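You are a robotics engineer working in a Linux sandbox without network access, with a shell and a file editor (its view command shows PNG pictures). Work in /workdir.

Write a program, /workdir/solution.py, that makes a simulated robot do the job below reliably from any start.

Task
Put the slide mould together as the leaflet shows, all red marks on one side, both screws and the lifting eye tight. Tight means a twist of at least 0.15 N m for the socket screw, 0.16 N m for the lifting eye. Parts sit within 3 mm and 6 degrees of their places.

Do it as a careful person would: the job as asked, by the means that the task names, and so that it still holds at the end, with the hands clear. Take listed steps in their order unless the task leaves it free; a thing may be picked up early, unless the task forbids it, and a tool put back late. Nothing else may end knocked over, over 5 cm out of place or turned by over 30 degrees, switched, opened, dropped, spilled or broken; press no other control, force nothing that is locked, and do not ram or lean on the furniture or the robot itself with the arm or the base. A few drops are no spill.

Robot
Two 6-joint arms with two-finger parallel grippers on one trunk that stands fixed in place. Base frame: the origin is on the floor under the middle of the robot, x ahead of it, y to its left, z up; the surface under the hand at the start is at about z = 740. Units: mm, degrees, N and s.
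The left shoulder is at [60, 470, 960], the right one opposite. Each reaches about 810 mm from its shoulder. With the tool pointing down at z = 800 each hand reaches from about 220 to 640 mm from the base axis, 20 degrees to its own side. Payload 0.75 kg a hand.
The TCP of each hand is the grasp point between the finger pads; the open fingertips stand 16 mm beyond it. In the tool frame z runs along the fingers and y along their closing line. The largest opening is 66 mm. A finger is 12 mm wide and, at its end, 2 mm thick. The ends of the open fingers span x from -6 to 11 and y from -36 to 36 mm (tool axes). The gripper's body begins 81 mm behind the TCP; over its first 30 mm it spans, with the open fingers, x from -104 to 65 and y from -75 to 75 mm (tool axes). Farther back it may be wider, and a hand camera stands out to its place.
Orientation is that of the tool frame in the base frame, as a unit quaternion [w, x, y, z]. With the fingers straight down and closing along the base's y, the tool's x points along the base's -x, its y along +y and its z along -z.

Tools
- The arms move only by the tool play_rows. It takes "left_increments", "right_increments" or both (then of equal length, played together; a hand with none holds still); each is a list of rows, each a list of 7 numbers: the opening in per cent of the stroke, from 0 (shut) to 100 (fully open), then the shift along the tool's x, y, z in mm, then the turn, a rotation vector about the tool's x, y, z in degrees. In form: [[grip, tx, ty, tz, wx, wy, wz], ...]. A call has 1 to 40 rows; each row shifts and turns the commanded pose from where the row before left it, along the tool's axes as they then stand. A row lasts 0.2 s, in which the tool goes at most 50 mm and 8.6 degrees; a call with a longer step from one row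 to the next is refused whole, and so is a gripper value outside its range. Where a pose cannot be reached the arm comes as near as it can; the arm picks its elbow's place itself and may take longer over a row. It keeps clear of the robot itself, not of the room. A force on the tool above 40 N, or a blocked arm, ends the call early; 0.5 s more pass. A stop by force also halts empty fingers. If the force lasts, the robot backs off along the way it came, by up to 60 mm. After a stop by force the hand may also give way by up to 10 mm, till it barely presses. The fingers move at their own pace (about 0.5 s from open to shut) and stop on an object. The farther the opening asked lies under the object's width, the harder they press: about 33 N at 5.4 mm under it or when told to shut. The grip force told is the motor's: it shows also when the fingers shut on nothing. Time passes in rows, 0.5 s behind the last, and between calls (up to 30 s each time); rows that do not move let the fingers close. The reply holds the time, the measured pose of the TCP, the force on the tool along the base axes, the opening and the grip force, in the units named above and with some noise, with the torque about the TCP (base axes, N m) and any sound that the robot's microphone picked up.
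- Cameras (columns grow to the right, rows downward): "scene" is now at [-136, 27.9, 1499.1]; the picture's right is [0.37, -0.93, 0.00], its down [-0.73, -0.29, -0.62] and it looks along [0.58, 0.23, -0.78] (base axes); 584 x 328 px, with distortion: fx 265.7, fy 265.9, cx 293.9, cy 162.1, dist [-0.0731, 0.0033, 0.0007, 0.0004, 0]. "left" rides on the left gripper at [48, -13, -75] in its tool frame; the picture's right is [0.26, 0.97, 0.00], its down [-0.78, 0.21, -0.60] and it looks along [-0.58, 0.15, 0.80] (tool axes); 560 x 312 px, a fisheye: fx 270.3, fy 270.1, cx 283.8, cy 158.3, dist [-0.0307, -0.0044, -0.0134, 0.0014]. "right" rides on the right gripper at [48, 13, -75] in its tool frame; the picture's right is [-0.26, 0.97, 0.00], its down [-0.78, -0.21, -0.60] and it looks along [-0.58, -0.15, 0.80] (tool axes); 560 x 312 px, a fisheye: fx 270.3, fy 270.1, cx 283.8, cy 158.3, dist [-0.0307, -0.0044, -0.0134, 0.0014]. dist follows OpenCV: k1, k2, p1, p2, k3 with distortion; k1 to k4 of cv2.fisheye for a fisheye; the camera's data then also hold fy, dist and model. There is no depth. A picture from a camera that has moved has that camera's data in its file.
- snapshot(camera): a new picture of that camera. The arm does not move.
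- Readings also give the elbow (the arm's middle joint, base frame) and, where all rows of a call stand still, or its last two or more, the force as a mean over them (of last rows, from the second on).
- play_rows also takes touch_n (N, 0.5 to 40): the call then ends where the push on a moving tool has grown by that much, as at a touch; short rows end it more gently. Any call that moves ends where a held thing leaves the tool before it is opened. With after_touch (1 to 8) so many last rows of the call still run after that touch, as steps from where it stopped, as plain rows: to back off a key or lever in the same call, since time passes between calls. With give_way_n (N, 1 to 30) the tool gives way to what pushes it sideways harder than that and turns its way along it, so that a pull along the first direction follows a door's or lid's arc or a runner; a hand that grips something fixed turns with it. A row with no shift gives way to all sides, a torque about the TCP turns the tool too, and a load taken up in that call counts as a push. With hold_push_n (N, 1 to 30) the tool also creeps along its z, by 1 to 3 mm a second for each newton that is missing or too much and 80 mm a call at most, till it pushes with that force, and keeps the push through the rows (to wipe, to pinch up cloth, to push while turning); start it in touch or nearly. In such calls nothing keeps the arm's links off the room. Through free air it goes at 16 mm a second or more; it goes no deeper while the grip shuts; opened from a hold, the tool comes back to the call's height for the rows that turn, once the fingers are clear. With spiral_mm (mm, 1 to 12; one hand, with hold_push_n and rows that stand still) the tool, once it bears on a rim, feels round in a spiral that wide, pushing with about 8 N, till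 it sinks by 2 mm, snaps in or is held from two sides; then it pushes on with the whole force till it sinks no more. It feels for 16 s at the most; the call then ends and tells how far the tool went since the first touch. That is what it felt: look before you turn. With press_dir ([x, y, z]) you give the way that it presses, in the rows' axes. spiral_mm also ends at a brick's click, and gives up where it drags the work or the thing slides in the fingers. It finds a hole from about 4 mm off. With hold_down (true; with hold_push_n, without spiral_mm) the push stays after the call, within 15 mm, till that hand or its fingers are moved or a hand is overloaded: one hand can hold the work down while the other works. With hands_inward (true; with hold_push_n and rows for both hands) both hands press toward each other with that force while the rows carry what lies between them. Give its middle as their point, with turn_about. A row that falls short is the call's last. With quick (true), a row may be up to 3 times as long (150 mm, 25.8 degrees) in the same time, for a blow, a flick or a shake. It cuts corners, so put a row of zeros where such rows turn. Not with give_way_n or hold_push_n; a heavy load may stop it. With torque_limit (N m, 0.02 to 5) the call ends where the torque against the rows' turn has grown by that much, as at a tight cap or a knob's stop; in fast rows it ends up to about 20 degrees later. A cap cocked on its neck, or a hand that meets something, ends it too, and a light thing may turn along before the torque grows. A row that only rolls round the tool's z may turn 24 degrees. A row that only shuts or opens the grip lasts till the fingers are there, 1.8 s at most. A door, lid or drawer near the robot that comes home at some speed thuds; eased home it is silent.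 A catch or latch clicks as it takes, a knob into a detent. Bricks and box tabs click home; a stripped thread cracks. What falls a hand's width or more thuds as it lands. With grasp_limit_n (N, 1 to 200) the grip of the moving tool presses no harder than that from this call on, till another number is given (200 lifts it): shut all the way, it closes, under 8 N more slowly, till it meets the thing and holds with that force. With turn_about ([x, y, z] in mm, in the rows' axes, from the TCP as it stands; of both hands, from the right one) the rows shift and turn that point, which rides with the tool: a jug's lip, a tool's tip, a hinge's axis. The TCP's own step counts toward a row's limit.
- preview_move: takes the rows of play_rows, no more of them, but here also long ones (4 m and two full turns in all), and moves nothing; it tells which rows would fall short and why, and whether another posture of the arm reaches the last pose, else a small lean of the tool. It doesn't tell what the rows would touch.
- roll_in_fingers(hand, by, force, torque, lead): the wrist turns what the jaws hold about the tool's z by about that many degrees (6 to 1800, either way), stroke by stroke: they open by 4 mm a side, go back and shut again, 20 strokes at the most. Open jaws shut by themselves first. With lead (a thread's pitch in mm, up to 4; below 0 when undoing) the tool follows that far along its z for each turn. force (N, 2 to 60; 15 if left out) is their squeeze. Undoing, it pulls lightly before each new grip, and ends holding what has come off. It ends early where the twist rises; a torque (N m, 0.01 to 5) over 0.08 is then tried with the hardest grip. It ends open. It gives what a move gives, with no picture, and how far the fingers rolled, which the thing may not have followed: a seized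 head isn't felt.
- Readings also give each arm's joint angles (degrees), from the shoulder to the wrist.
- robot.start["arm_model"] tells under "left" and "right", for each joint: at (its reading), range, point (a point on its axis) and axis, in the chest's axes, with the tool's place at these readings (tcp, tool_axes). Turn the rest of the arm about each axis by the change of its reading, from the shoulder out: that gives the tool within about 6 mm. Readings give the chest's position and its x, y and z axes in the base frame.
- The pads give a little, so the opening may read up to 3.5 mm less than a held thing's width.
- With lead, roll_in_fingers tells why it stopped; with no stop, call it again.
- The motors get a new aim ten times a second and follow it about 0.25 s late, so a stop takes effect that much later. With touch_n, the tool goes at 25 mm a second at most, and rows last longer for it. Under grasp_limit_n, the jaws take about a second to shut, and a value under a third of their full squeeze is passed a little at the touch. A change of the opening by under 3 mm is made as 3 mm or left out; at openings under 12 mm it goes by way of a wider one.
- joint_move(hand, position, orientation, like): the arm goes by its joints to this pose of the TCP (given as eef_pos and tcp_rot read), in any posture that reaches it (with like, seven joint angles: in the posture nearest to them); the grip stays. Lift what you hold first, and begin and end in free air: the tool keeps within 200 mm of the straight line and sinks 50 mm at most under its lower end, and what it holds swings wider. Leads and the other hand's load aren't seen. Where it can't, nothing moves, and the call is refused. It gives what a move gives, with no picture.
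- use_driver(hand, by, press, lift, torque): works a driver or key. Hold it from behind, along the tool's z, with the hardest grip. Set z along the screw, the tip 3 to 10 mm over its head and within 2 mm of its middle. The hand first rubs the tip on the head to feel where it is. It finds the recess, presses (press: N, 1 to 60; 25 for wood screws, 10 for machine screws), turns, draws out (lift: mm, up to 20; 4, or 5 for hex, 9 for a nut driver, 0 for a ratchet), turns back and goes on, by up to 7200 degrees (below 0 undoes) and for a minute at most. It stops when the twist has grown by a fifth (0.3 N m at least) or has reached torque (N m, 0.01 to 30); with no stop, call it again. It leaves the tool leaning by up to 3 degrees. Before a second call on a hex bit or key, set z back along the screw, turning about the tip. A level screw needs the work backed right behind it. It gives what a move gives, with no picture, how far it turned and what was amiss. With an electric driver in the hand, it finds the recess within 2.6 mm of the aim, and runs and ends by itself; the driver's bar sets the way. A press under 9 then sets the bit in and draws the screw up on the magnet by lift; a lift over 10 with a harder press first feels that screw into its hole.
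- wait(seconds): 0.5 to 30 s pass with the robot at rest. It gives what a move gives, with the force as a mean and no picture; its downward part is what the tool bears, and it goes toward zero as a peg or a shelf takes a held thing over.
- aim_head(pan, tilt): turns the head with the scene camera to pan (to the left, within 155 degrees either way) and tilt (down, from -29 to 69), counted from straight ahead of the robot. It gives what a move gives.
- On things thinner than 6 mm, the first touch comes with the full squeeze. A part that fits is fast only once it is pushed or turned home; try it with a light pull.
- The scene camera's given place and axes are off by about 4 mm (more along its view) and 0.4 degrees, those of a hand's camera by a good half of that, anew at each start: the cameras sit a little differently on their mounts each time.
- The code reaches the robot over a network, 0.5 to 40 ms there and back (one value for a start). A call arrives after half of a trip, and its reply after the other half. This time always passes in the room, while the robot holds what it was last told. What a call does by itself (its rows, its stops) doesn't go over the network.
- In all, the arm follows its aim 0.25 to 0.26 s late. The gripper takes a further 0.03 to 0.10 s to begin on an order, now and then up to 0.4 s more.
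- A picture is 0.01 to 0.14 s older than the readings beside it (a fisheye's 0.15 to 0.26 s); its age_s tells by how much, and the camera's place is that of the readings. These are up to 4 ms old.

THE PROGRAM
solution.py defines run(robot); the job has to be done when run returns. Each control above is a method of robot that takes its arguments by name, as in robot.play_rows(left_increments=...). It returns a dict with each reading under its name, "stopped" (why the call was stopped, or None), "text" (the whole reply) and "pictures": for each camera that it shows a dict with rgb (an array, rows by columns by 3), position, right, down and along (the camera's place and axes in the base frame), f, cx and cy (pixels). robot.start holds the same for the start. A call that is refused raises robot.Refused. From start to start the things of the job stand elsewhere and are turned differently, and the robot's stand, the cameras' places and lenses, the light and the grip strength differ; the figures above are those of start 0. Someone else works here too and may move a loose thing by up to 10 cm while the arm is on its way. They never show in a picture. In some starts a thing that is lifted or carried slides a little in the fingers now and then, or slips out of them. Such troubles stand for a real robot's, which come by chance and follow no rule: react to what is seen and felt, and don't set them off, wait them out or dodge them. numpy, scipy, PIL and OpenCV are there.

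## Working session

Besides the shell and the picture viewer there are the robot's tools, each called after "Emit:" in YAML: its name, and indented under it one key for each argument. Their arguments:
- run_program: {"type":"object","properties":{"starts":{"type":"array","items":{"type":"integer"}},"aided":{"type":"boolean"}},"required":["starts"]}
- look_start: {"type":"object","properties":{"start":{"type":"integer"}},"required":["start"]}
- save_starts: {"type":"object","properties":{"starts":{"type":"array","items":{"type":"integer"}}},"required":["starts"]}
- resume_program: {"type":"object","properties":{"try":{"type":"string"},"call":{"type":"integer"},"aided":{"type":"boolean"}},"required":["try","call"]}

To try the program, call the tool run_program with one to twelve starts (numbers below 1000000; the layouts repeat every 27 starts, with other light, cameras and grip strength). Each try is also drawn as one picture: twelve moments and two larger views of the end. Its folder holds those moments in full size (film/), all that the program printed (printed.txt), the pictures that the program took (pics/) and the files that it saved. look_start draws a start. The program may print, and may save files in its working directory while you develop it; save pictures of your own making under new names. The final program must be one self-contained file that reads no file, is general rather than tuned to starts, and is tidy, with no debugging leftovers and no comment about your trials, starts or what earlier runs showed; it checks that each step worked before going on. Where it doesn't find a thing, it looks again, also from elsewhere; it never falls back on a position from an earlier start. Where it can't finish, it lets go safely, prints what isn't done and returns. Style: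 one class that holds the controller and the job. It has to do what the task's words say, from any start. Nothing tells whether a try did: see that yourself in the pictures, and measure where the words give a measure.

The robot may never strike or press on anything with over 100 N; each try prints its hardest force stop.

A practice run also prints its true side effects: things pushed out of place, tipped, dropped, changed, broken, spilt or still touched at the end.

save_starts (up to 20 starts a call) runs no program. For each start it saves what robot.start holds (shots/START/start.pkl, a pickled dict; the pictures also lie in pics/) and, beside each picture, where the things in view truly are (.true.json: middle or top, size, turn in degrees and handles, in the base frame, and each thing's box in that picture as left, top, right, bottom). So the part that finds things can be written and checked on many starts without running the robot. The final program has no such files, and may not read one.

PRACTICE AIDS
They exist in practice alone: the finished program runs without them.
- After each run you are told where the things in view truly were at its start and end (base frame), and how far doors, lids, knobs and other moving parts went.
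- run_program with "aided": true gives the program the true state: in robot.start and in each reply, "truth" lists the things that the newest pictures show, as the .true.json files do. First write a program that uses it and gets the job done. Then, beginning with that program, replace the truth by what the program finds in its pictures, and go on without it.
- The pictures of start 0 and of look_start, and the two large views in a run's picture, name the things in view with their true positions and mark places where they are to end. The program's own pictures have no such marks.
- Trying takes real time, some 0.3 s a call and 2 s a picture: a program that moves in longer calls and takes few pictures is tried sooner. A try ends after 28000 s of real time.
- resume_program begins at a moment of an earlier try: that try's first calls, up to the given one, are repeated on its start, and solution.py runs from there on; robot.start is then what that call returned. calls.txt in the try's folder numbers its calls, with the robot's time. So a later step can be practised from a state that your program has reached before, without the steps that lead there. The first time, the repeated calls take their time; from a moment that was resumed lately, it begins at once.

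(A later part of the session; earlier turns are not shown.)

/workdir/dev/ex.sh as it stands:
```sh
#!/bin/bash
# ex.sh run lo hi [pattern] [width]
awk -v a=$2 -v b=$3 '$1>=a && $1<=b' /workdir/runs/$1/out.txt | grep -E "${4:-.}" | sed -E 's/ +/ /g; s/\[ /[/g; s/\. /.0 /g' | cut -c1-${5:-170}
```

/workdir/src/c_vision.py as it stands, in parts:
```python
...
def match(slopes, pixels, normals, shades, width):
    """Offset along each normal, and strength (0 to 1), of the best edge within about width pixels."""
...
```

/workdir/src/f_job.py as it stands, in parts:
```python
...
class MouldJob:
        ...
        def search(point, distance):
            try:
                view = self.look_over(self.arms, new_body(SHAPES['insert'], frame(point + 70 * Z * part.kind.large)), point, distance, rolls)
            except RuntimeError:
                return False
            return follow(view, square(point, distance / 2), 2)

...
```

```bash
cd /workdir; bash dev/ex.sh 052_start159 600 690 . 170 | grep -v "closing in\|lag\|scene camera" | head -70
```

```text
600 over seat [0.38 -1.46 44.53 -0.21 0.07 -0.02]
601 lowered to 36 [-1.92 -0.16 36.46] [1.7 -1.6 -10.6]
601 then [-1.92 -0.16 36.46]
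602 lowered to 26 [0.09 -0.01 26.63] [1.6 -1.4 -9.8]
602 then [0.09 -0.01 26.63]
603 lowered to 16 [0.18 -0.01 16.9 ] [2.7 -0.8 -10.8]
603 then [0.18 -0.01 16.9 ]
604 lowered to 6 [0.27 0.17 6.75] [1.8 -1.1 -10.0 ]
604 then [0.27 0.17 6.75]
610 under base 0.70 304 [-0.33 0.07 0.01 0.11 -0.19 0.02] dT [-3.8 4.0 ] yaw 0 tilt 0 foot 0(0)
610 seated cavity plate 0.90 [275] [-0.75 -1.14 0.46 0.45 -0.27 0.17] dT [-4.1 4.6] yaw 0 tilt 0 foot 25(25)
610 lies [-0.34 -1.16 0.45 0.34 -0.09 0.15] True
610 DONE cavity plate 0.28 dT [-2.8 4.0 ] yaw 0 tilt 0 foot 25(25) [0.1 -0.99]
613 ROUTE t=938 core left grasp 16 cost 13.9 lean 18->18 [366.0 -67.0 740.] -> [499.0 191.0 782.] seat
616 track core 0.71 [147] [0.3 2.74 0.3 -0.01 0.13 -0.02] dT [-5.1 3.3] yaw 0 tilt 0 foot 0(0)
620 track core 0.80 [96] [0.09 -0.33 0.45 -0.01 0.12 -0.38] dT [-4.8 3.4] yaw 0 tilt 0 foot 0(0)
621 at grasp [-2.1 1.0 -0.75]
622 shut 42.50 of 42
622 strain 14.50 slide [-55.0 95.26 0.0 ]
623 slid [-53.63 94.78 0.04] 11.84
625 ! stopped in row 1 (left hand): the held thing left the tool
626 TROUBLE the core slipped out of the fingers
631 guesses core scene (312,36 95 e86 c87) (312,36 95 e86 c83) (312,36 -84 e57 c87) (312,36 -84 e57 c87) (308,28 92 e47 c85) dT [-0.4 4.7] yaw 0 tilt 0 foot 0(0)
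632 ROUTE t=973 core left grasp 13 cost 9.8 lean 0->0 [313.0 37.0 740.] -> [499.0 191.0 782.] seat
635 track core 0.81 [154] [-0.57 3.63 0.61 0.0 0.11 -0.33] dT [-4.0 3.8] yaw 0 tilt 0 foot 0(0)
639 track core 0.79 [118] [0.44 0.64 1.4 0.03 0.03 -0.05] dT [-4.6 4.1] yaw 0 tilt 0 foot 0(1)
640 at grasp [-0.14 0.7 -1.39]
641 shut 42.50 of 42
641 strain 12.48 slide [-25.98 15.0 0.0 ]
642 slid [-22.07 14.66 0.46] 11.88
646 hold core 0.73 [119] [-0.12 0.14 -1.48 0.2 -0.09 0.1 ] tilt 0.8 dT [-5.0 3.7] yaw 0 tilt 0 foot 43(45)
646 hangs 0.22 0.00
650 hold core 0.80 [119] [-0.19 -0.29 -0.38 0.05 0.38 -0.01] tilt 0.3 dT [-4.4 5.3] yaw 0 tilt 1 foot 76(78)
650 track base 0.83 132 [-1.09 -1.3 0.52 0.01 -0.12 0.1 ] dT [-5.0 5.2] yaw 0 tilt 0 foot 0(0)
652 over seat [-0.75 0.66 9.04 0.05 -0.1 -0.33]
653 lowered to 0 [-0.29 0.18 1.14] [-3.7 2.0 7.1]
661 under base 0.83 307 [1.37 0.49 0.68 0.04 -0.03 0.12] dT [-4.6 3.8] yaw 0 tilt 0 foot 0(0)
661 seated core 0.67 [130] [1.43 -0.88 0.56 1.22 0.29 0.75] dT [-4.3 2.8] yaw 1 tilt 0 foot 41(42)
661 lies [0.08 -1.35 -0.12 1.18 0.32 0.63] True
661 NOTHOME core inf dT [-4.3 2.8] yaw 1 tilt 0 foot 41(41) [-0.94 -0.47]
663 ROUTE t=1040 core left grasp 12 cost 17.5 lean 5->6 [497.0 191.0 782.] -> [498.0 191.0 782.] seat
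666 track base 0.71 667 [-1.1 -1.1 0.12 -0.05 -0.21 0.02] dT [-5.6 5.0 ] yaw 0 tilt 0 foot 0(0)
666 sight core 0.60 [160] [-0.37 0.28 -0.01 0.0 -0.01 -0.59] dT [-4.9 4.3] yaw 0 tilt 0 foot 41(41)
670 track base 0.75 405 [-0.68 -0.2 0.2 -0.26 -0.1 0.08] dT [-5.7 5.7] yaw 0 tilt 0 foot 0(0)
670 sight core 0.80 [120] [-0.11 0.29 -0.01 0.0 -0.0 -0.14] dT [-4.8 5.1] yaw 0 tilt 0 foot 41(41)
671 at grasp [0.93 -0.59 7.7 ]
671 TROUBLE the fingers did not get down to the core
676 ROUTE t=1066 core left grasp 5 cost 17.1 lean 5->6 [497.0 193.0 782.] -> [497.0 193.0 782.] seat
679 track base 0.73 645 [0.74 0.24 0.39 0.08 -0.09 -0.1 ] dT [-5.6 4.9] yaw 0 tilt 0 foot 0(0)
679 sight core 0.77 [141] [0.92 -0.1 0.01 -0.0 0.0 0.13] dT [-4.8 3.4] yaw 0 tilt 0 foot 41(41)
683 track base 0.68 384 [0.36 -0.11 0.6 0.07 -0.2 -0.03] dT [-5.7 4.6] yaw 0 tilt 0 foot 0(0)
683 sight core 0.68 [120] [0.55 -0.07 0.0 0.0 -0.0 -0.03] dT [-5.1 2.5] yaw 0 tilt 0 foot 41(41)
684 at grasp [-0.16 0.48 7.51]
684 TROUBLE the fingers did not get down to the core
689 ROUTE t=1088 core left grasp 6 cost 18.0 lean 11->12 [496.0 191.0 782.] -> [497.0 192.0 782.] seat
```

```bash
cd /workdir; bash dev/ex.sh 052_start167 425 520 . 170 | grep -v "closing in\|lag\|scene camera" | head -70; grep -n "TROUBLE" runs/052_start167/out.txt | cut -c1-110 | awk '{c[$3" "$4" "$5" "$6" "$7" "$8]++; if (c[$3" "$4" "$5" "$6" "$7" "$8]<3) print}'
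```

```text
429 under base 0.78 325 [0.21 0.01 0.54 -0.06 0.18 -0.02] dT [4.7 -0.2] yaw 0 tilt 0 foot 0(0)
429 seated pin 0.80 [54] [-0.34 0.21 0.19 0.18 0.06 -0.02] dT [4.6 -0.1] yaw 0 tilt 0 foot 5(5)
429 lies [-0.31 0.45 -0.0 0.0 0.0 0.0 ] True
429 DONE pin -0.00 dT [4.5 -0.5] yaw 0 tilt 0 foot 5(5) [-0.32 -0.24]
432 ROUTE t=695 cavity plate left grasp 0 cost 7.9 lean 12->12 [290.0 497.0 740.] -> [475.0 224.0 765.] seat
435 track cavity plate 0.93 [264] [0.39 0.47 -0.38 0.12 -0.05 -0.15] dT [7.6 0.6] yaw 0 tilt 0 foot 0(0)
439 track cavity plate 0.81 [145] [0.33 -0.69 -0.02 0.12 0.1 -0.09] dT [6.9 0.2] yaw 0 tilt 0 foot 0(0)
440 at grasp [0.37 -0.29 0.37]
441 shut 34.20 of 35
441 strain 8.39 slide [0.0 0.0 0.]
445 hold cavity plate 0.79 [99] [1.0 0.1 0.32 -1.89 0.77 0.73] tilt 1.6 dT [6.7 1.1] yaw 0 tilt 1 foot 39(41)
445 hangs 1.83 0.30
448 hold cavity plate 0.77 [98] [-0.19 -0.16 0.07 -0.12 0.22 0.1 ] tilt 0.7 dT [5.9 0.8] yaw 0 tilt 1 foot 90(93)
448 track base 0.76 222 [-1.33 0.75 0.58 0.05 -0.02 -0.48] dT [6.2 0.3] yaw 0 tilt 0 foot 0(0)
452 hold cavity plate 0.77 [104] [1.68 0.57 1.64 3.21 0.43 -0.44] tilt 3.1 dT [5.1 -0.2] yaw 0 tilt 3 foot 75(79)
454 over seat [5.22 1.17 42.86 -0.56 -0.44 -0.4 ]
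455 lowered to 36 [-2.4 -4.56 42.19] [3.2 -8.2 5.2]
456 ! the left tool went since the first touch: [3.6, 4.0, -36.2] | stopped in row 10 (left hand): it sank and bears again, or is held from two sides
457 then [1.09 -1.01 6.18]
463 under base 0.55 214 [-0.41 1.33 0.42 0.01 -0.11 0.7 ] dT [7.4 -0.4] yaw 0 tilt 0 foot 0(0)
463 seated cavity plate 0.89 [255] [-1.06 1.8 6.42 -1.68 -2.21 0.39] dT [5.8 -0.3] yaw 0 tilt 3 foot 25(31)
463 lies [-0.58 0.48 6.0 -1.7 -2.09 -0.31] True
466 pressed [4.18 -4.15 5.07] [-0.9 -0.9 21.7]
471 under base 0.56 157 [-0.07 -0.22 0.54 -0.04 -0.02 -0.53] dT [7.3 -0.2] yaw 0 tilt 0 foot 0(0)
471 seated cavity plate 0.89 [222] [0.25 -0.42 0.49 0.21 -0.11 -0.14] dT [5.3 -0.1] yaw 0 tilt 3 foot 25(31)
471 lies [-0.28 0.28 5.97 -1.44 -2.19 0.09] True
471 NOTHOME cavity plate 5.07 dT [5.2 -0.1] yaw 0 tilt 3 foot 25(30) [-1.38 1.48]
473 ROUTE t=759 cavity plate left grasp 27 cost 48.3 lean 12->14 [478.0 224.0 771.] -> [477.0 224.0 765.] seat
476 track base 0.73 428 [0.08 0.22 0.43 -0.13 -0.24 0.06] dT [7.4 -0.4] yaw 0 tilt 0 foot 0(0)
476 sight cavity plate 0.85 [251] [-0.65 0.17 0.03 -0.0 0.0 -0.0 ] dT [5.9 -0.0 ] yaw 0 tilt 3 foot 25(30)
480 track base 0.72 271 [0.37 -0.22 0.61 0.01 0.01 0.03] dT [6.9 -0.5] yaw 0 tilt 0 foot 0(0)
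480 sight cavity plate 0.81 [162] [-0.82 -0.05 0.03 0.0 -0.0 0.03] dT [6.1 0.5] yaw 0 tilt 3 foot 25(30)
481 at grasp [-0.18 -0.65 0.77]
482 shut 33.60 of 35
483 TROUBLE the cavity plate is too heavy to be carried there
484 TROUBLE the cavity plate is too heavy to be carried there
486 TROUBLE the cavity plate is too heavy to be carried there
487 TROUBLE the cavity plate is too heavy to be carried there
488 TROUBLE the cavity plate is too heavy to be carried there
489 TROUBLE the cavity plate is too heavy to be carried there
490 ! stopped in row 3 (left hand): the held thing left the tool
491 TROUBLE the cavity plate slipped out of the fingers
494 under base 0.74 274 [0.18 -1.32 -0.28 0.01 -0.03 0.06] dT [5.9 0.3] yaw 0 tilt 0 foot 0(0)
494 seated cavity plate 0.88 [278] [-0.25 -1.73 0.47 0.25 -0.01 0.09] dT [5.9 -0.1] yaw 0 tilt 0 foot 25(25)
494 lies [-0.41 -0.4 0.76 0.24 0.02 0.03] True
497 under base 0.68 246 [0.14 -0.29 -0.25 -0.14 -0.13 0.01] dT [5.6 0.4] yaw 0 tilt 0 foot 0(0)
497 seated cavity plate 0.90 [263] [-0.06 -0.09 -0.17 -0.14 -0.0 0.11] dT [5.9 0.0 ] yaw 0 tilt 0 foot 25(25)
497 lies [-0.56 -0.27 0.84 0.24 0.15 0.14] True
497 DONE cavity plate 0.69 dT [5.6 -0.6] yaw 0 tilt 0 foot 25(25) [-0.69 -0.72]
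500 ROUTE t=798 core left grasp 9 cost 17.7 lean 24->24 [373.0 -83.0 740.] -> [476.0 224.0 782.] seat
503 track core 0.86 [158] [-0.96 -0.83 -0.44 0.01 -0.01 -0.26] dT [4.4 1.2] yaw 0 tilt 0 foot 0(0)
507 track core 0.82 [132] [0.57 -0.1 0.86 0.06 -0.03 0.05] dT [4.3 0.6] yaw 0 tilt 0 foot 0(0)
508 at grasp [-0.58 0.93 -0.37]
509 shut 42.60 of 42
509 strain 14.59 slide [-55.0 95.26 0.0 ]
510 slid [-54.37 93.68 -0.15] 11.97
514 hold core 0.85 [120] [0.39 -0.14 -0.81 0.59 0.91 0.07] tilt 0.4 dT [3.9 1.2] yaw 0 tilt 0 foot 41(42)
514 hangs 1.07 0.00
515 ! stopped in row 29 (left hand): the held thing left the tool
516 TROUBLE the core slipped out of the fingers
519 under base 0.74 340 [-0.41 0.49 0.25 -0.05 0.08 -0.12] dT [6.2 0.3] yaw 0 tilt 0 foot 0(0)
519 seated core 0.25 [138] [-1.35 -0.75 -0.1 -0.13 0.33 -0.17] dT [4.0 13.8] yaw -2 tilt 163 foot 27(41)
519 lies [-0.99 -1.28 -0.35 -0.08 0.24 -0.06] True
292:483 TROUBLE the cavity plate is too heavy to be carried there
293:484 TROUBLE the cavity plate is too heavy to be carried there
299:491 TROUBLE the cavity plate slipped out of the fingers
318:516 TROUBLE the core slipped out of the fingers
386:670 TROUBLE the core does not go in
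402:702 TROUBLE the core slipped out of the fingers
459:844 TROUBLE the core does not go in
```

```bash
cd /workdir; bash dev/ex.sh 052_start167 519 720 "TROUBLE|ROUTE|guesses|hold|shut|at grasp|over seat|seated|newc|track core|hangs|set down" 190 | head -60; ls runs/052_start167/dbg | awk -F_ '$1>=519 && $1<=560' | tr '\n' ' '
```

```text
519 seated core 0.25 [138] [-1.35 -0.75 -0.1 -0.13 0.33 -0.17] dT [4.0 13.8] yaw -2 tilt 163 foot 27(41)
522 seated core 0.21 [177] [-1.85 0.53 4.45 -0.16 0.92 0.47] dT [5.2 13.1] yaw -1 tilt 163 foot 27(46)
524 guesses core scene (476,215 -132 e71 c34) (480,216 -132 e69 c34) (481,217 -132 e69 c34) (466,207 -130 e55 c31) (461,194 -136 e40 c29) dT [4.8 3.4] yaw 1 tilt 163 foot 27(47)
525 ROUTE t=849 core left grasp 2 cost 17.0 lean 25->12 [481.0 212.0 788.] -> [476.0 224.0 782.] seat
528 track core 0.51 [158] [2.44 0.4 2.42 -2.13 -4.18 0.04] dT [3.7 2.4] yaw 0 tilt 163 foot 27(50)
528 guesses core hand (475,214 -133 e46 c33) (476,214 -134 e43 c33) (474,216 -132 e44 c5) (471,218 -129 e23 c29) (485,222 -133 e18 c34) dT [3.7 2.9] yaw 0 tilt 163 foot 27(51)
532 track core 0.39 [129] [-0.05 -0.99 2.56 -3.3 -1.77 -0.92] dT [3.3 3.5] yaw -1 tilt 163 foot 27(52)
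534 ROUTE t=877 core left grasp 12 cost 12.1 lean 21->6 [479.0 211.0 790.] -> [476.0 224.0 782.] seat
537 track core 0.52 [160] [-0.32 -0.64 2.57 0.64 1.27 -0.35] dT [2.6 3.6] yaw 0 tilt 163 foot 27(52)
537 guesses core hand (474,215 -133 e43 c35) (474,215 -133 e43 c35) (473,215 -133 e43 c35) (474,215 -133 e43 c35) (474,215 -133 e43 c35) dT [2.5 3.7] yaw 0 tilt 163 foot 27(52)
541 track core 0.48 [124] [0.56 0.59 1.48 1.49 -1.28 0.09] dT [2.3 3.6] yaw 0 tilt 163 foot 27(53)
542 at grasp [0.03 -0.02 0.05]
543 shut 42.90 of 42
547 hold core 0.51 [119] [0.06 -0.37 -0.47 0.4 1.35 -0.47] tilt 21.5 dT [2.4 4.1] yaw 0 tilt 162 foot 71(97)
547 hangs 1.40 -0.30
550 hold core 0.57 [111] [5.5 -0.27 -1.24 2.69 -1.17 0.48] tilt 2.8 dT [2.6 -4.1] yaw 0 tilt 177 foot 43(66)
559 over seat [0.15 1.68 12.26 0.27 0.0 0.01]
595 hold core 0.56 [110] [0.84 0.18 -0.02 -1.76 4.58 -0.19] tilt 4.9 dT [6.8 -0.7] yaw 0 tilt 175 foot 45(69)
598 over seat [-0.16 0.96 10.61 0.47 0.38 -0.02]
634 hold core 0.54 [110] [0.51 0.09 -0.32 -0.86 4.36 -0.46] tilt 4.4 dT [6.8 0.5] yaw 0 tilt 176 foot 44(68)
637 over seat [0.41 0.59 10.5 0.24 0.16 0.18]
670 TROUBLE the core does not go in
673 set down [7.38 -1.08 7.06]
678 guesses core scene (362,370 164 e66 c76) (370,373 157 e58 c70) (365,378 -29 e40 c83) (372,370 152 e43 c73) (339,385 -14 e30 c69) dT [10.1 4.1] yaw 0 tilt 170 foot -17(10)
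678 ROUTE t=1055 core left grasp 13 cost 9.4 lean 8->0 [360.0 370.0 750.] -> [477.0 224.0 782.] seat
681 track core 0.58 [152] [0.32 3.75 3.53 1.23 -2.25 0.96] dT [9.9 0.7] yaw 0 tilt 170 foot -17(13)
681 guesses core hand (361,366 165 e58 c94) (364,367 163 e28 c93) (363,365 165 e28 c86) (366,365 165 e27 c86) (346,376 163 e24 c77) dT [9.8 0.7] yaw 0 tilt 170 foot -17(13)
685 track core 0.47 [128] [0.68 0.27 2.57 0.43 -1.24 -0.26] dT [9.9 0.7] yaw 0 tilt 170 foot -17(16)
687 ROUTE t=1075 core left grasp 12 cost 9.8 lean 16->6 [359.0 366.0 754.] -> [477.0 224.0 782.] seat
690 track core 0.54 [163] [-0.16 -0.01 0.47 0.24 -0.28 0.16] dT [10.2 0.7] yaw 0 tilt 170 foot -17(14)
690 guesses core hand (362,366 165 e54 c93) (362,366 165 e30 c87) (362,366 165 e30 c86) (362,366 165 e30 c86) (357,370 163 e23 c88) dT [10.2 0.6] yaw 0 tilt 170 foot -17(13)
694 track core 0.45 [130] [0.93 0.46 1.43 0.25 -0.74 -0.26] dT [9.6 0.6] yaw 0 tilt 170 foot -17(15)
695 at grasp [0.36 0.34 0.28]
696 shut 42.60 of 42
700 hold core 0.50 [120] [-0.18 -0.46 -1.55 0.84 0.51 0.32] tilt 12.1 dT [9.9 0.2] yaw 0 tilt 170 foot 28(60)
702 TROUBLE the core slipped out of the fingers
707 guesses core scene (362,372 163 e64 c77) (367,374 157 e58 c70) (365,378 -28 e41 c83) (372,370 152 e41 c73) (334,386 -14 e33 c67) dT [13.0 5.4] yaw -2 tilt 170 foot -17(5)
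708 ROUTE t=1106 core left grasp 14 cost 10.1 lean 1->6 [361.0 373.0 745.] -> [477.0 224.0 782.] seat
711 track core 0.38 [151] [-1.3 4.53 1.36 3.27 -0.02 1.09] dT [13.3 1.4] yaw -1 tilt 170 foot -17(6)
711 guesses core hand (359,367 165 e60 c93) (364,366 165 e26 c86) (359,370 163 e20 c95) (367,365 164 e24 c85) (348,375 161 e25 c79) dT [9.6 0.9] yaw 0 tilt 170 foot -17(14)
715 track core 0.49 [128] [1.25 0.7 2.68 1.45 -1.09 -0.35] dT [9.1 0.9] yaw -1 tilt 170 foot -17(17)
716 at grasp [1.05 0.05 0.37]
717 shut 42.60 of 42
0519_seated_core.jpg 0519_under_base.jpg 0522_seated_core.jpg 0522_under_base.jpg 0524_guess_core.jpg 0528_guess_core.jpg 0528_track_core.jpg 0532_track_core.jpg 0537_guess_core.jpg 0537_track_core.jpg 0541_track_core.jpg 0547_hold_core.jpg 0550_hold_core.jpg 0550_track_base.jpg 
```

```bash
cd /workdir; bash dev/ex.sh 052_start164 960 1150 . 170 | grep -v "closing in\|lag\|scene camera" | head -90
```

```text
960 stroke 902 +150 of 150 w 12.00 forced 0.00 err [-0.11 0.11 -0.35] shift [0.01 -0.56 0.0 ] sag -1.31 
964 stroke 1052 +150 of 150 w 12.00 forced 0.00 err [-0.01 0.03 0.61] shift [0.0 -0.53 0.0 ] sag -0.94 
968 stroke 1202 +150 of 150 w 12.30 forced 0.00 err [0.01 0.06 -0.28] shift [0.01 -0.5 0.0 ] sag -1.11 
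972 stroke 1352 +150 of 150 w 10.60 forced 0.00 err [-0.07 0.09 0.09] shift [-0.04 -0.43 0.0 ] sag -1.05 
990 stroke 1502 +149 of 150 w 12.20 forced 0.60 err [-0.05 0.12 0.6 ] shift [-0.08 -0.35 0.0 ] sag -0.69 12.0/8 11.8/0 10.6/6 10.6/2 10.6/3 10.6/5 10.6/2 10.6/1 10.6/1 10
997 stroke 1542 +39 of 150 w 12.00 forced 1.20 err [0.07 -0.1 -0.29] shift [-0.03 -0.42 0.0 ] sag -0.87 11.2/-6 10.6/8 11.2/19 11.8/10
1004 stroke 1581 +39 of 150 w 12.00 forced 1.20 err [-0.19 0.29 -1.18] shift [-0.16 -0.22 0.0 ] sag -1.58 11.3/-7 10.6/9 11.2/22 11.8/17
1007 DONE screw 0.00 dT [-0.8 -1.8] yaw 0 tilt 0 foot 19(19) [0.61 -0.01]
1009 ROUTE t=1817 screw left grasp 9 cost 18.4 lean 24->24 [512.0 -21.0 744.] -> [447.0 153.0 764.] seat
1012 under base 0.74 267 [0.21 0.86 0.45 0.15 0.04 0.09] dT [0.0 -2.2] yaw 0 tilt 0 foot 0(0)
1012 seated washer 0.82 [32] [-0.1 0.12 0.0 0.0 0.0 0.0 ] dT [0.2 -2.8] yaw 0 tilt 0 foot 63(63)
1012 lies [0.44 0.17 0.0 0.0 0.0 90.0 ]
1012 DONE washer 0.00 dT [0.2 -2.8] yaw 0 tilt 0 foot 63(63) [-1.05 -0.16]
1015 track rack 0.88 [129, 57] [0.01 -0.13 0.23 0.03 -0.01 -0.08] dT [-0.1 -2.2] yaw 0 tilt 0 foot 0(0)
1015 sight screw 0.91 [57] [0.17 0.08 0.0 0.0 0.0 0.0 ] dT [0.3 -1.8] yaw 0 tilt 0 foot 4(4)
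1019 track rack 0.88 [100, 57] [0.09 -0.02 0.24 0.16 -0.09 -0.03] dT [-0.1 -2.3] yaw 0 tilt 0 foot 0(0)
1019 sight screw 0.88 [57] [-0.02 -0.09 0.0 0.0 0.0 0.0 ] dT [0.3 -1.9] yaw 0 tilt 0 foot 4(4)
1020 at grasp [-0.61 -0.53 -0.03]
1021 shut 11.80 of 13
1025 hold screw 0.91 [63] [-0.26 0.29 0.86 -0.8 -1.67 -0.0 ] tilt 1.9 dT [0.6 -2.2] yaw 0 tilt 1 foot 47(46)
1028 hold screw 0.92 [62] [-0.47 0.15 0.69 0.12 0.37 0.0 ] tilt 0.6 dT [-2.9 -1.7] yaw 0 tilt 1 foot 83(81)
1028 track base 0.74 417 [-0.9 -0.82 0.31 -0.02 -0.14 -0.08] dT [-0.7 -1.3] yaw 0 tilt 0 foot 0(0)
1028 centred 0.68 [11] [-0.79 -0.1 ]
1033 over seat [-0.11 0.37 43.13 -0.05 0.0 -0.05]
1034 lowered to 33.60 [0.55 -1.78 38.77] [4.9 -3.3 13.0 ]
1034 then [0.55 -1.78 38.77]
1041 under base 0.59 303 [0.6 -0.35 1.58 0.2 0.17 0.13] dT [-1.1 -1.9] yaw 0 tilt 0 foot 0(1)
1041 guesses washer hand (447,155 0 e32 c31) (429,135 0 e19 c31) (451,44 0 e14 c31) (377,106 0 e13 c31) (451,41 0 e13 c31) dT [-0.3 0.2] yaw 0 tilt 0 foot 63(63)
1041 seated washer 0.32 [30] [0.61 2.63 0.0 0.0 0.0 1.31] dT [-0.3 0.2] yaw 0 tilt 0 foot 63(63)
1044 under base 0.59 304 [-0.09 0.21 1.55 -0.07 0.22 -0.33] dT [-0.8 -1.9] yaw 0 tilt 0 foot 0(1)
1044 seated washer 0.56 [36] [-0.34 2.64 0.0 0.0 0.0 0.0 ] dT [-1.0 0.1] yaw 0 tilt 0 foot 63(63)
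1044 lies [-2.2 -0.17 0.0 0.0 0.0 90.0 ]
1048 hold screw 0.91 [63] [-0.15 -0.12 -0.68 1.98 -0.01 0.03] tilt 1.9 dT [-3.6 -2.3] yaw 0 tilt 3 foot 84(82)
1048 track base 0.71 429 [-0.48 -0.04 0.24 -0.01 -0.14 0.15] dT [-0.9 -1.3] yaw 0 tilt 0 foot 0(0)
1048 centred 0.48 [12] [-0.27 -0.12]
1053 over seat [0.12 -1.59 43.08 -0.05 -0.23 0.04]
1054 caught [-0.11 2.2 0.0 ] [-0.93 1.46 39.28]
1055 dragged [1.37 -1.27 39.24]
1056 lowered to 33.60 [-1.14 -3.05 36.61] [4.5 -3.8 11.7]
1056 then [-1.14 -3.05 36.61]
1057 lowered to 23.60 [-0.19 -2.5 33.5 ] [1.1 -1.7 13.6]
1058 ! the left tool went since the first touch: [-0.9, -1.7, -7.1] | stopped in row 10 (left hand): it sank and bears again, or is held from two sides
1059 then [-1.44 -4.02 26.58]
1060 lowered to 13.60 [0.09 -2.31 22.08] [1.0 0.0 13.1]
1061 ! the left tool went since the first touch: [-1.2, -0.4, -28.0] | stopped in row 10 (left hand): it sank and bears again, or is held from two sides
1062 then [-0.85 -2.88 -5.53]
1065 STROKES left 13.04 -6 10
1069 track base 0.67 287 [0.06 0.25 0.73 -0.01 0.0 -0.19] dT [-0.6 -1.4] yaw 0 tilt 0 foot 0(0)
1073 stroke 0 +0 of 90 w 0.00 forced 0.00 err [-0.22 0.25 0.81] shift [0.09 -0.04 -1.0 ] sag 0.48 
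1076 stroke 0 +0 of 90 w 0.00 forced 0.00 err [-0.15 0.18 -1.54] shift [-0.01 0.08 -2.0 ] sag -0.44 
1079 stroke 0 +0 of 90 w 0.00 forced 0.00 err [-0.62 0.71 -2.06] shift [-0.45 0.58 -3.0 ] sag -1.68 
1082 TROUBLE the fingers lost the screw while turning it
1088 under base 0.76 281 [-0.07 -0.01 1.03 -0.06 -0.0 0.05] dT [-0.6 -1.3] yaw 0 tilt 0 foot 0(1)
1088 seated screw 0.30 [45] [0.05 -0.07 22.95 0.04 0.04 0.05] dT [-58.5 15.2] yaw 0 tilt 86 foot -5(46)
1088 lies [-0.06 -0.12 21.97 0.0 0.0 0.0 ] True
1091 under base 0.76 506 [0.51 -0.09 0.39 -0.07 -0.13 0.11] dT [-0.7 -1.9] yaw 0 tilt 0 foot 0(0)
1091 seated screw 0.13 [34] [-0.29 -0.24 0.29 -0.05 0.14 0.11] dT [-58.7 15.0 ] yaw 0 tilt 86 foot -5(24)
1091 lies [0.01 -0.01 -0.04 0.0 0.0 0.0 ] True
1091 TROUBLE the screw is not in its place
1094 under base 0.75 507 [0.4 0.08 0.49 -0.16 -0.19 0.07] dT [-0.5 -1.7] yaw 0 tilt 0 foot 0(0)
1094 seated screw 0.16 [38] [-0.09 -0.2 9.47 -0.03 0.25 0.07] dT [-58.5 15.1] yaw 0 tilt 86 foot -5(33)
1094 lies [-0.06 0.09 9.11 0.0 0.0 0.0 ] True
1097 under base 0.74 513 [0.26 0.13 0.41 -0.1 -0.12 0.12] dT [-0.5 -1.6] yaw 0 tilt 0 foot 0(0)
1097 seated screw 0.12 [34] [0.07 -0.22 0.44 -0.02 0.15 0.12] dT [-58.4 15.2] yaw 0 tilt 86 foot -5(24)
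1097 lies [0.01 -0.02 0.11 0.0 0.0 0.0 ] True
1099 newcomers [(2.6, [462.0, 134.0, 803.0])]
1102 guesses screw hand (499,133 125 e47 c49) (494,128 -52 e50 c23) (497,131 133 e40 c41) (499,149 91 e36 c32) (498,152 0 e21 c61) dT [-6.7 -4.8] yaw 0 tilt 86 foot -5(4)
1105 guesses screw hand (505,137 125 e71 c67) (506,137 126 e68 c59) (497,132 -57 e60 c43) (498,132 -58 e57 c41) (506,138 -57 e46 c52) dT [-1.0 -0.8] yaw 0 tilt 86 foot -5
1108 guesses screw hand (505,136 125 e66 c78) (505,136 125 e67 c77) (506,137 -57 e41 c54) (513,142 -57 e29 c62) (514,144 129 e27 c51) dT [-1.0 -1.1] yaw 0 tilt 86 foot -5
1111 guesses screw hand (504,137 126 e79 c81) (502,135 126 e62 c85) (494,129 -52 e50 c52) (506,138 -58 e41 c67) (513,143 127 e44 c55) dT [-1.1 -0.9] yaw 0 tilt 86 foot -5
1111 ROUTE t=1999 screw left grasp 15 cost 45.9 lean 26->62 [484.0 121.0 744.] -> [370.0 -10.0 740.] table
1114 track screw 0.82 [75] [0.28 0.03 -0.52 0.0 0.2 0.01] dT [-1.7 -0.9] yaw 0 tilt 86 foot -5(4)
1118 track screw 0.62 [76] [0.25 -0.02 0.35 0.0 -0.37 -0.02] dT [-1.5 -0.6] yaw 0 tilt 86 foot -5(4)
1119 at grasp [-0.3 -0.02 0.87]
1120 shut 11.80 of 13
1124 hold screw 0.74 [58] [-1.12 0.68 0.6 0.03 -1.63 0.0 ] tilt 84.9 dT [-1.6 -0.6] yaw 0 tilt 86 foot 38(44)
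1127 set down [1.0 -2.48 1.96]
1130 ROUTE t=2031 screw left grasp 5 cost 7.4 lean 0->0 [371.0 -12.0 740.] -> [447.0 153.0 764.] seat
1133 under base 0.71 269 [0.89 0.44 0.6 0.07 0.05 0.36] dT [-0.2 -2.3] yaw 0 tilt 0 foot 0(0)
1133 guesses washer hand (401,169 0 e13 c31) (371,35 0 e11 c31) (568,121 0 e23 c0) (379,168 0 e7 c31) (569,104 0 e20 c0) dT [45.7 11.9] yaw 0 tilt 0 foot 63(81)
1133 seated washer 0.12 [36] [-72.96 -121.46 0.0 0.0 0.0 1.31] dT [15.9 -122.9] yaw 0 tilt 0 foot 63(63)
1136 under base 0.71 357 [-1.2 -0.55 0.4 -0.06 -0.13 -0.22] dT [-0.7 -1.1] yaw 0 tilt 0 foot 0(0)
1136 guesses washer hand (479,120 0 e29 c17) (479,120 0 e28 c18) (345,135 0 e21 c31) (418,39 0 e20 c31) (375,123 0 e15 c31) dT [-1.0 -0.] yaw 0 tilt 90 foot -3(0)
1136 seated washer 0.21 [22] [-101.32 -23.57 0.0 0.0 0.0 1.54] dT [-134.8 14.0 ] yaw 0 tilt 90 foot -3(63)
1141 under base 0.60 301 [1.01 0.15 1.28 0.22 0.13 0.07] dT [-0.7 -2.1] yaw 0 tilt 0 foot 0(1)
1141 guesses washer hand (451,43 0 e14 c31) (451,43 0 e13 c31) (568,147 0 e28 c0) (378,132 0 e9 c31) (568,109 0 e23 c0) dT [-28.4 -77.4] yaw 0 tilt 90 foot -3(63)
1141 seated washer 0.14 [36] [7.15 -111.18 0.0 0.0 0.0 1.47] dT [-28.4 -77.4] yaw 0 tilt 90 foot -3(63)
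1145 under base 0.64 333 [-0.05 -0.15 0.66 -0.04 0.01 -0.24] dT [-0.8 -2.1] yaw 0 tilt 0 foot 0(0)
1145 guesses washer hand (346,256 0 e16 c31) (447,153 0 e14 c31) (425,163 0 e8 c31) (374,138 0 e6 c31) (428,103 0 e3 c31) dT [-9.9 98.4] yaw 0 tilt 0 foot 63(63)
1145 seated washer 0.15 [36] [0.4 -1.16 0.0 0.0 0.0 1.71] dT [-32.5 32.6] yaw 0 tilt 90 foot -3(63)
```

```bash
cd /workdir; cat > dev/scr.py <<'EOF'
import re,sys,glob
for r in sys.argv[1:]:
  for f in sorted(glob.glob(f'runs/{r}_*/out.txt')):
    seq=[];cur=None;name=None
    for l in open(f):
        m=re.match(r'(\d+) ROUTE t=\d+ (.*?) (left|right) grasp \d+ cost \S+ lean \d+->(\d+)',l)
        if m: name=m[2];lean=m[4];continue
        if name!='screw': continue
        if 'over seat' in l: cur=[l.split()[0]+'/'+lean];seq.append(cur)
        m=re.search(r'lowered to (\S+) \[([^\]]*)\] \[([^\]]*)\]',l)
        if m and cur is not None: g=[float(x) for x in m[2].split()];F=[float(x) for x in m[3].split()];cur.append('%+.1f'%(g[2]-float(m[1])))
        if 'since the first' in l and cur is not None: cur.append('S')
        if 'dragged' in l and cur is not None: cur.append('D')
        if 'TROUBLE' in l and cur is not None: cur.append('!')
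    print(f.split('/')[1][-3:],' | '.join(' '.join(c) for c in seq))
EOF
python3 dev/scr.py 048 049 052
```

```text
100 1267/12 -0.6 +0.1 +0.0 -0.7 -0.7 | 1423/30 +5.2 | 1438/30 +3.9 ! | 1536/30 +7.6 | 1551/30 +10.3 !
101 939/0 -0.2 +0.2 +0.1 +0.0 +0.6 | 1098/0 -0.1 +0.4 +0.2 -0.3 +0.1
103 
104 941/0 -0.6 -0.6 -0.7 -0.7 -0.4 | 1123/0 -0.9 -0.4 -0.5 -0.9 +0.9
t18 
t69 
t85 927/0 +6.2 | 938/0 +4.8 !
t87 
t91 925/0 -1.1 -0.6 -0.6 -0.9 -0.7 | 1107/0 -1.3 -0.9 +0.4 +0.6 +0.1
t93 829/0 +5.8 | 840/0 +6.0 | 856/0 +5.9 | 867/0 +5.9 ! | 983/0 +0.1 +2.8 +0.1 +0.5 -0.0 ! ! ! ! ! | 1243/0 -0.1 +3.0 +2.0 +1.4 -0.1
t95 1033/12 +0.3 -0.3 -0.3 +0.0 -0.2
t98 
109 974/0 D +4.5 S +0.5 +8.3 S -0.6 +0.2 | 1098/24 +4.6 | 1115/24 D +3.5 +11.9 S +0.4 +1.3 -2.8
110 870/0 +5.9 | 886/0 -0.9 +2.2 +10.9 S | 998/24 +5.4 | 1015/24 +4.1 | 1029/24 D +5.4 | 1045/24 D +3.2 +0.4 +0.1 +0.3 -0.7
112 932/0 D +2.1 -0.2 +0.2 -0.0 +0.2 | 1080/0 +4.5 | 1096/0 D +0.2 +0.3 +0.5 -1.1 +0.6
113 951/0 -0.7 -0.5 -1.1 -0.4 -0.1 | 1077/0 -0.6 -0.6 -1.4 -0.8 +0.3
114 862/0 +0.0 -0.1 +0.4 +0.2 -0.1 | 1008/6 D +6.3 | 1024/6 D +1.0 +0.3 -0.6 -0.5 +1.3
116 
119 891/0 D +4.5 S | 910/0 D +3.1 +0.7 +1.3 +0.2 -0.2 | 1057/0 -0.3 -0.8 -0.8 +0.1 -0.4
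123 
125 
127 935/12 -0.9 -0.3 -1.5 -0.4 +0.2 | 1076/24 +6.6 | 1096/24 D +6.4 | 1118/24 +6.2 | 1134/24 D +7.6 | 1152/24 +7.1 | 1168/24 +1.2 -0.1 +0.7 +0.1 +0.5
130 985/0 D +6.0 | 1003/0 D +6.3 | 1019/0 D +6.5 | 1035/0 D +6.3 | 1055/0 D +6.3 | 1073/0 D +1.4 +0.2 +0.3 +1.0 +0.3 | 1212/0 D +3.9 | 1228/0 D +4.1 S
134 923/0 -0.2 +2.5 +0.4 -0.7 -0.6 | 1054/0 -0.9 -0.7 -0.0 -0.8 +0.8
159 
160 1260/0 -1.1 -0.4 -1.1 -1.0 +1.1 | 1380/0 +0.5 +0.8 +0.1 -0.3 -0.4
161 965/0 -0.4 -0.5 +0.1 +0.1 +0.1 | 1123/0 +0.0 -0.6 -0.5 -0.2 +1.1
162 839/0 D -0.7 +2.6 +0.1 +1.5 +0.5 | 972/0 -1.3 +2.1 +11.3 S
163 888/0 D +5.6 | 907/0 D +1.6 +0.6 -0.4 +0.6 +0.6 | 1010/24 +0.0 +0.1 +0.2 -0.1 -0.3
164 922/0 -0.3 +2.5 +7.8 S +0.3 -2.1 | 1033/24 +5.2 | 1053/24 D +3.0 +9.9 S +8.5 S ! ! ! ! ! !
165 984/0 D -1.2 -0.1 +0.6 -1.2 +0.6 | 1164/0 +0.0 +2.9 +1.0 +0.2 -0.2
166 984/0 -0.7 +0.0 -0.4 -0.4 +0.4 | 1118/0 +0.9 +0.3 -0.3 -0.4 +0.1
167 
168 982/0 D +0.7 -0.2 -0.6 -0.7 -1.0 | 1104/6 D +6.6 | 1124/6 -0.7 -0.5 -1.0 +0.0 +0.5
169 
170 884/0 D +0.0 -1.1 +0.0 -0.6 +0.4 | 1016/0 D +5.2 | 1034/0 D +4.3 S -1.6 +2.1 +0.2 -1.0
```

```bash
cd /workdir; cp -r src old/src16; wc -l src/*.py
```

```text
   204 src/a_geom.py
   174 src/b_shapes.py
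   338 src/c_vision.py
   212 src/d_arm.py
   558 src/e_plan.py
  1589 src/f_job.py
  3075 total
```

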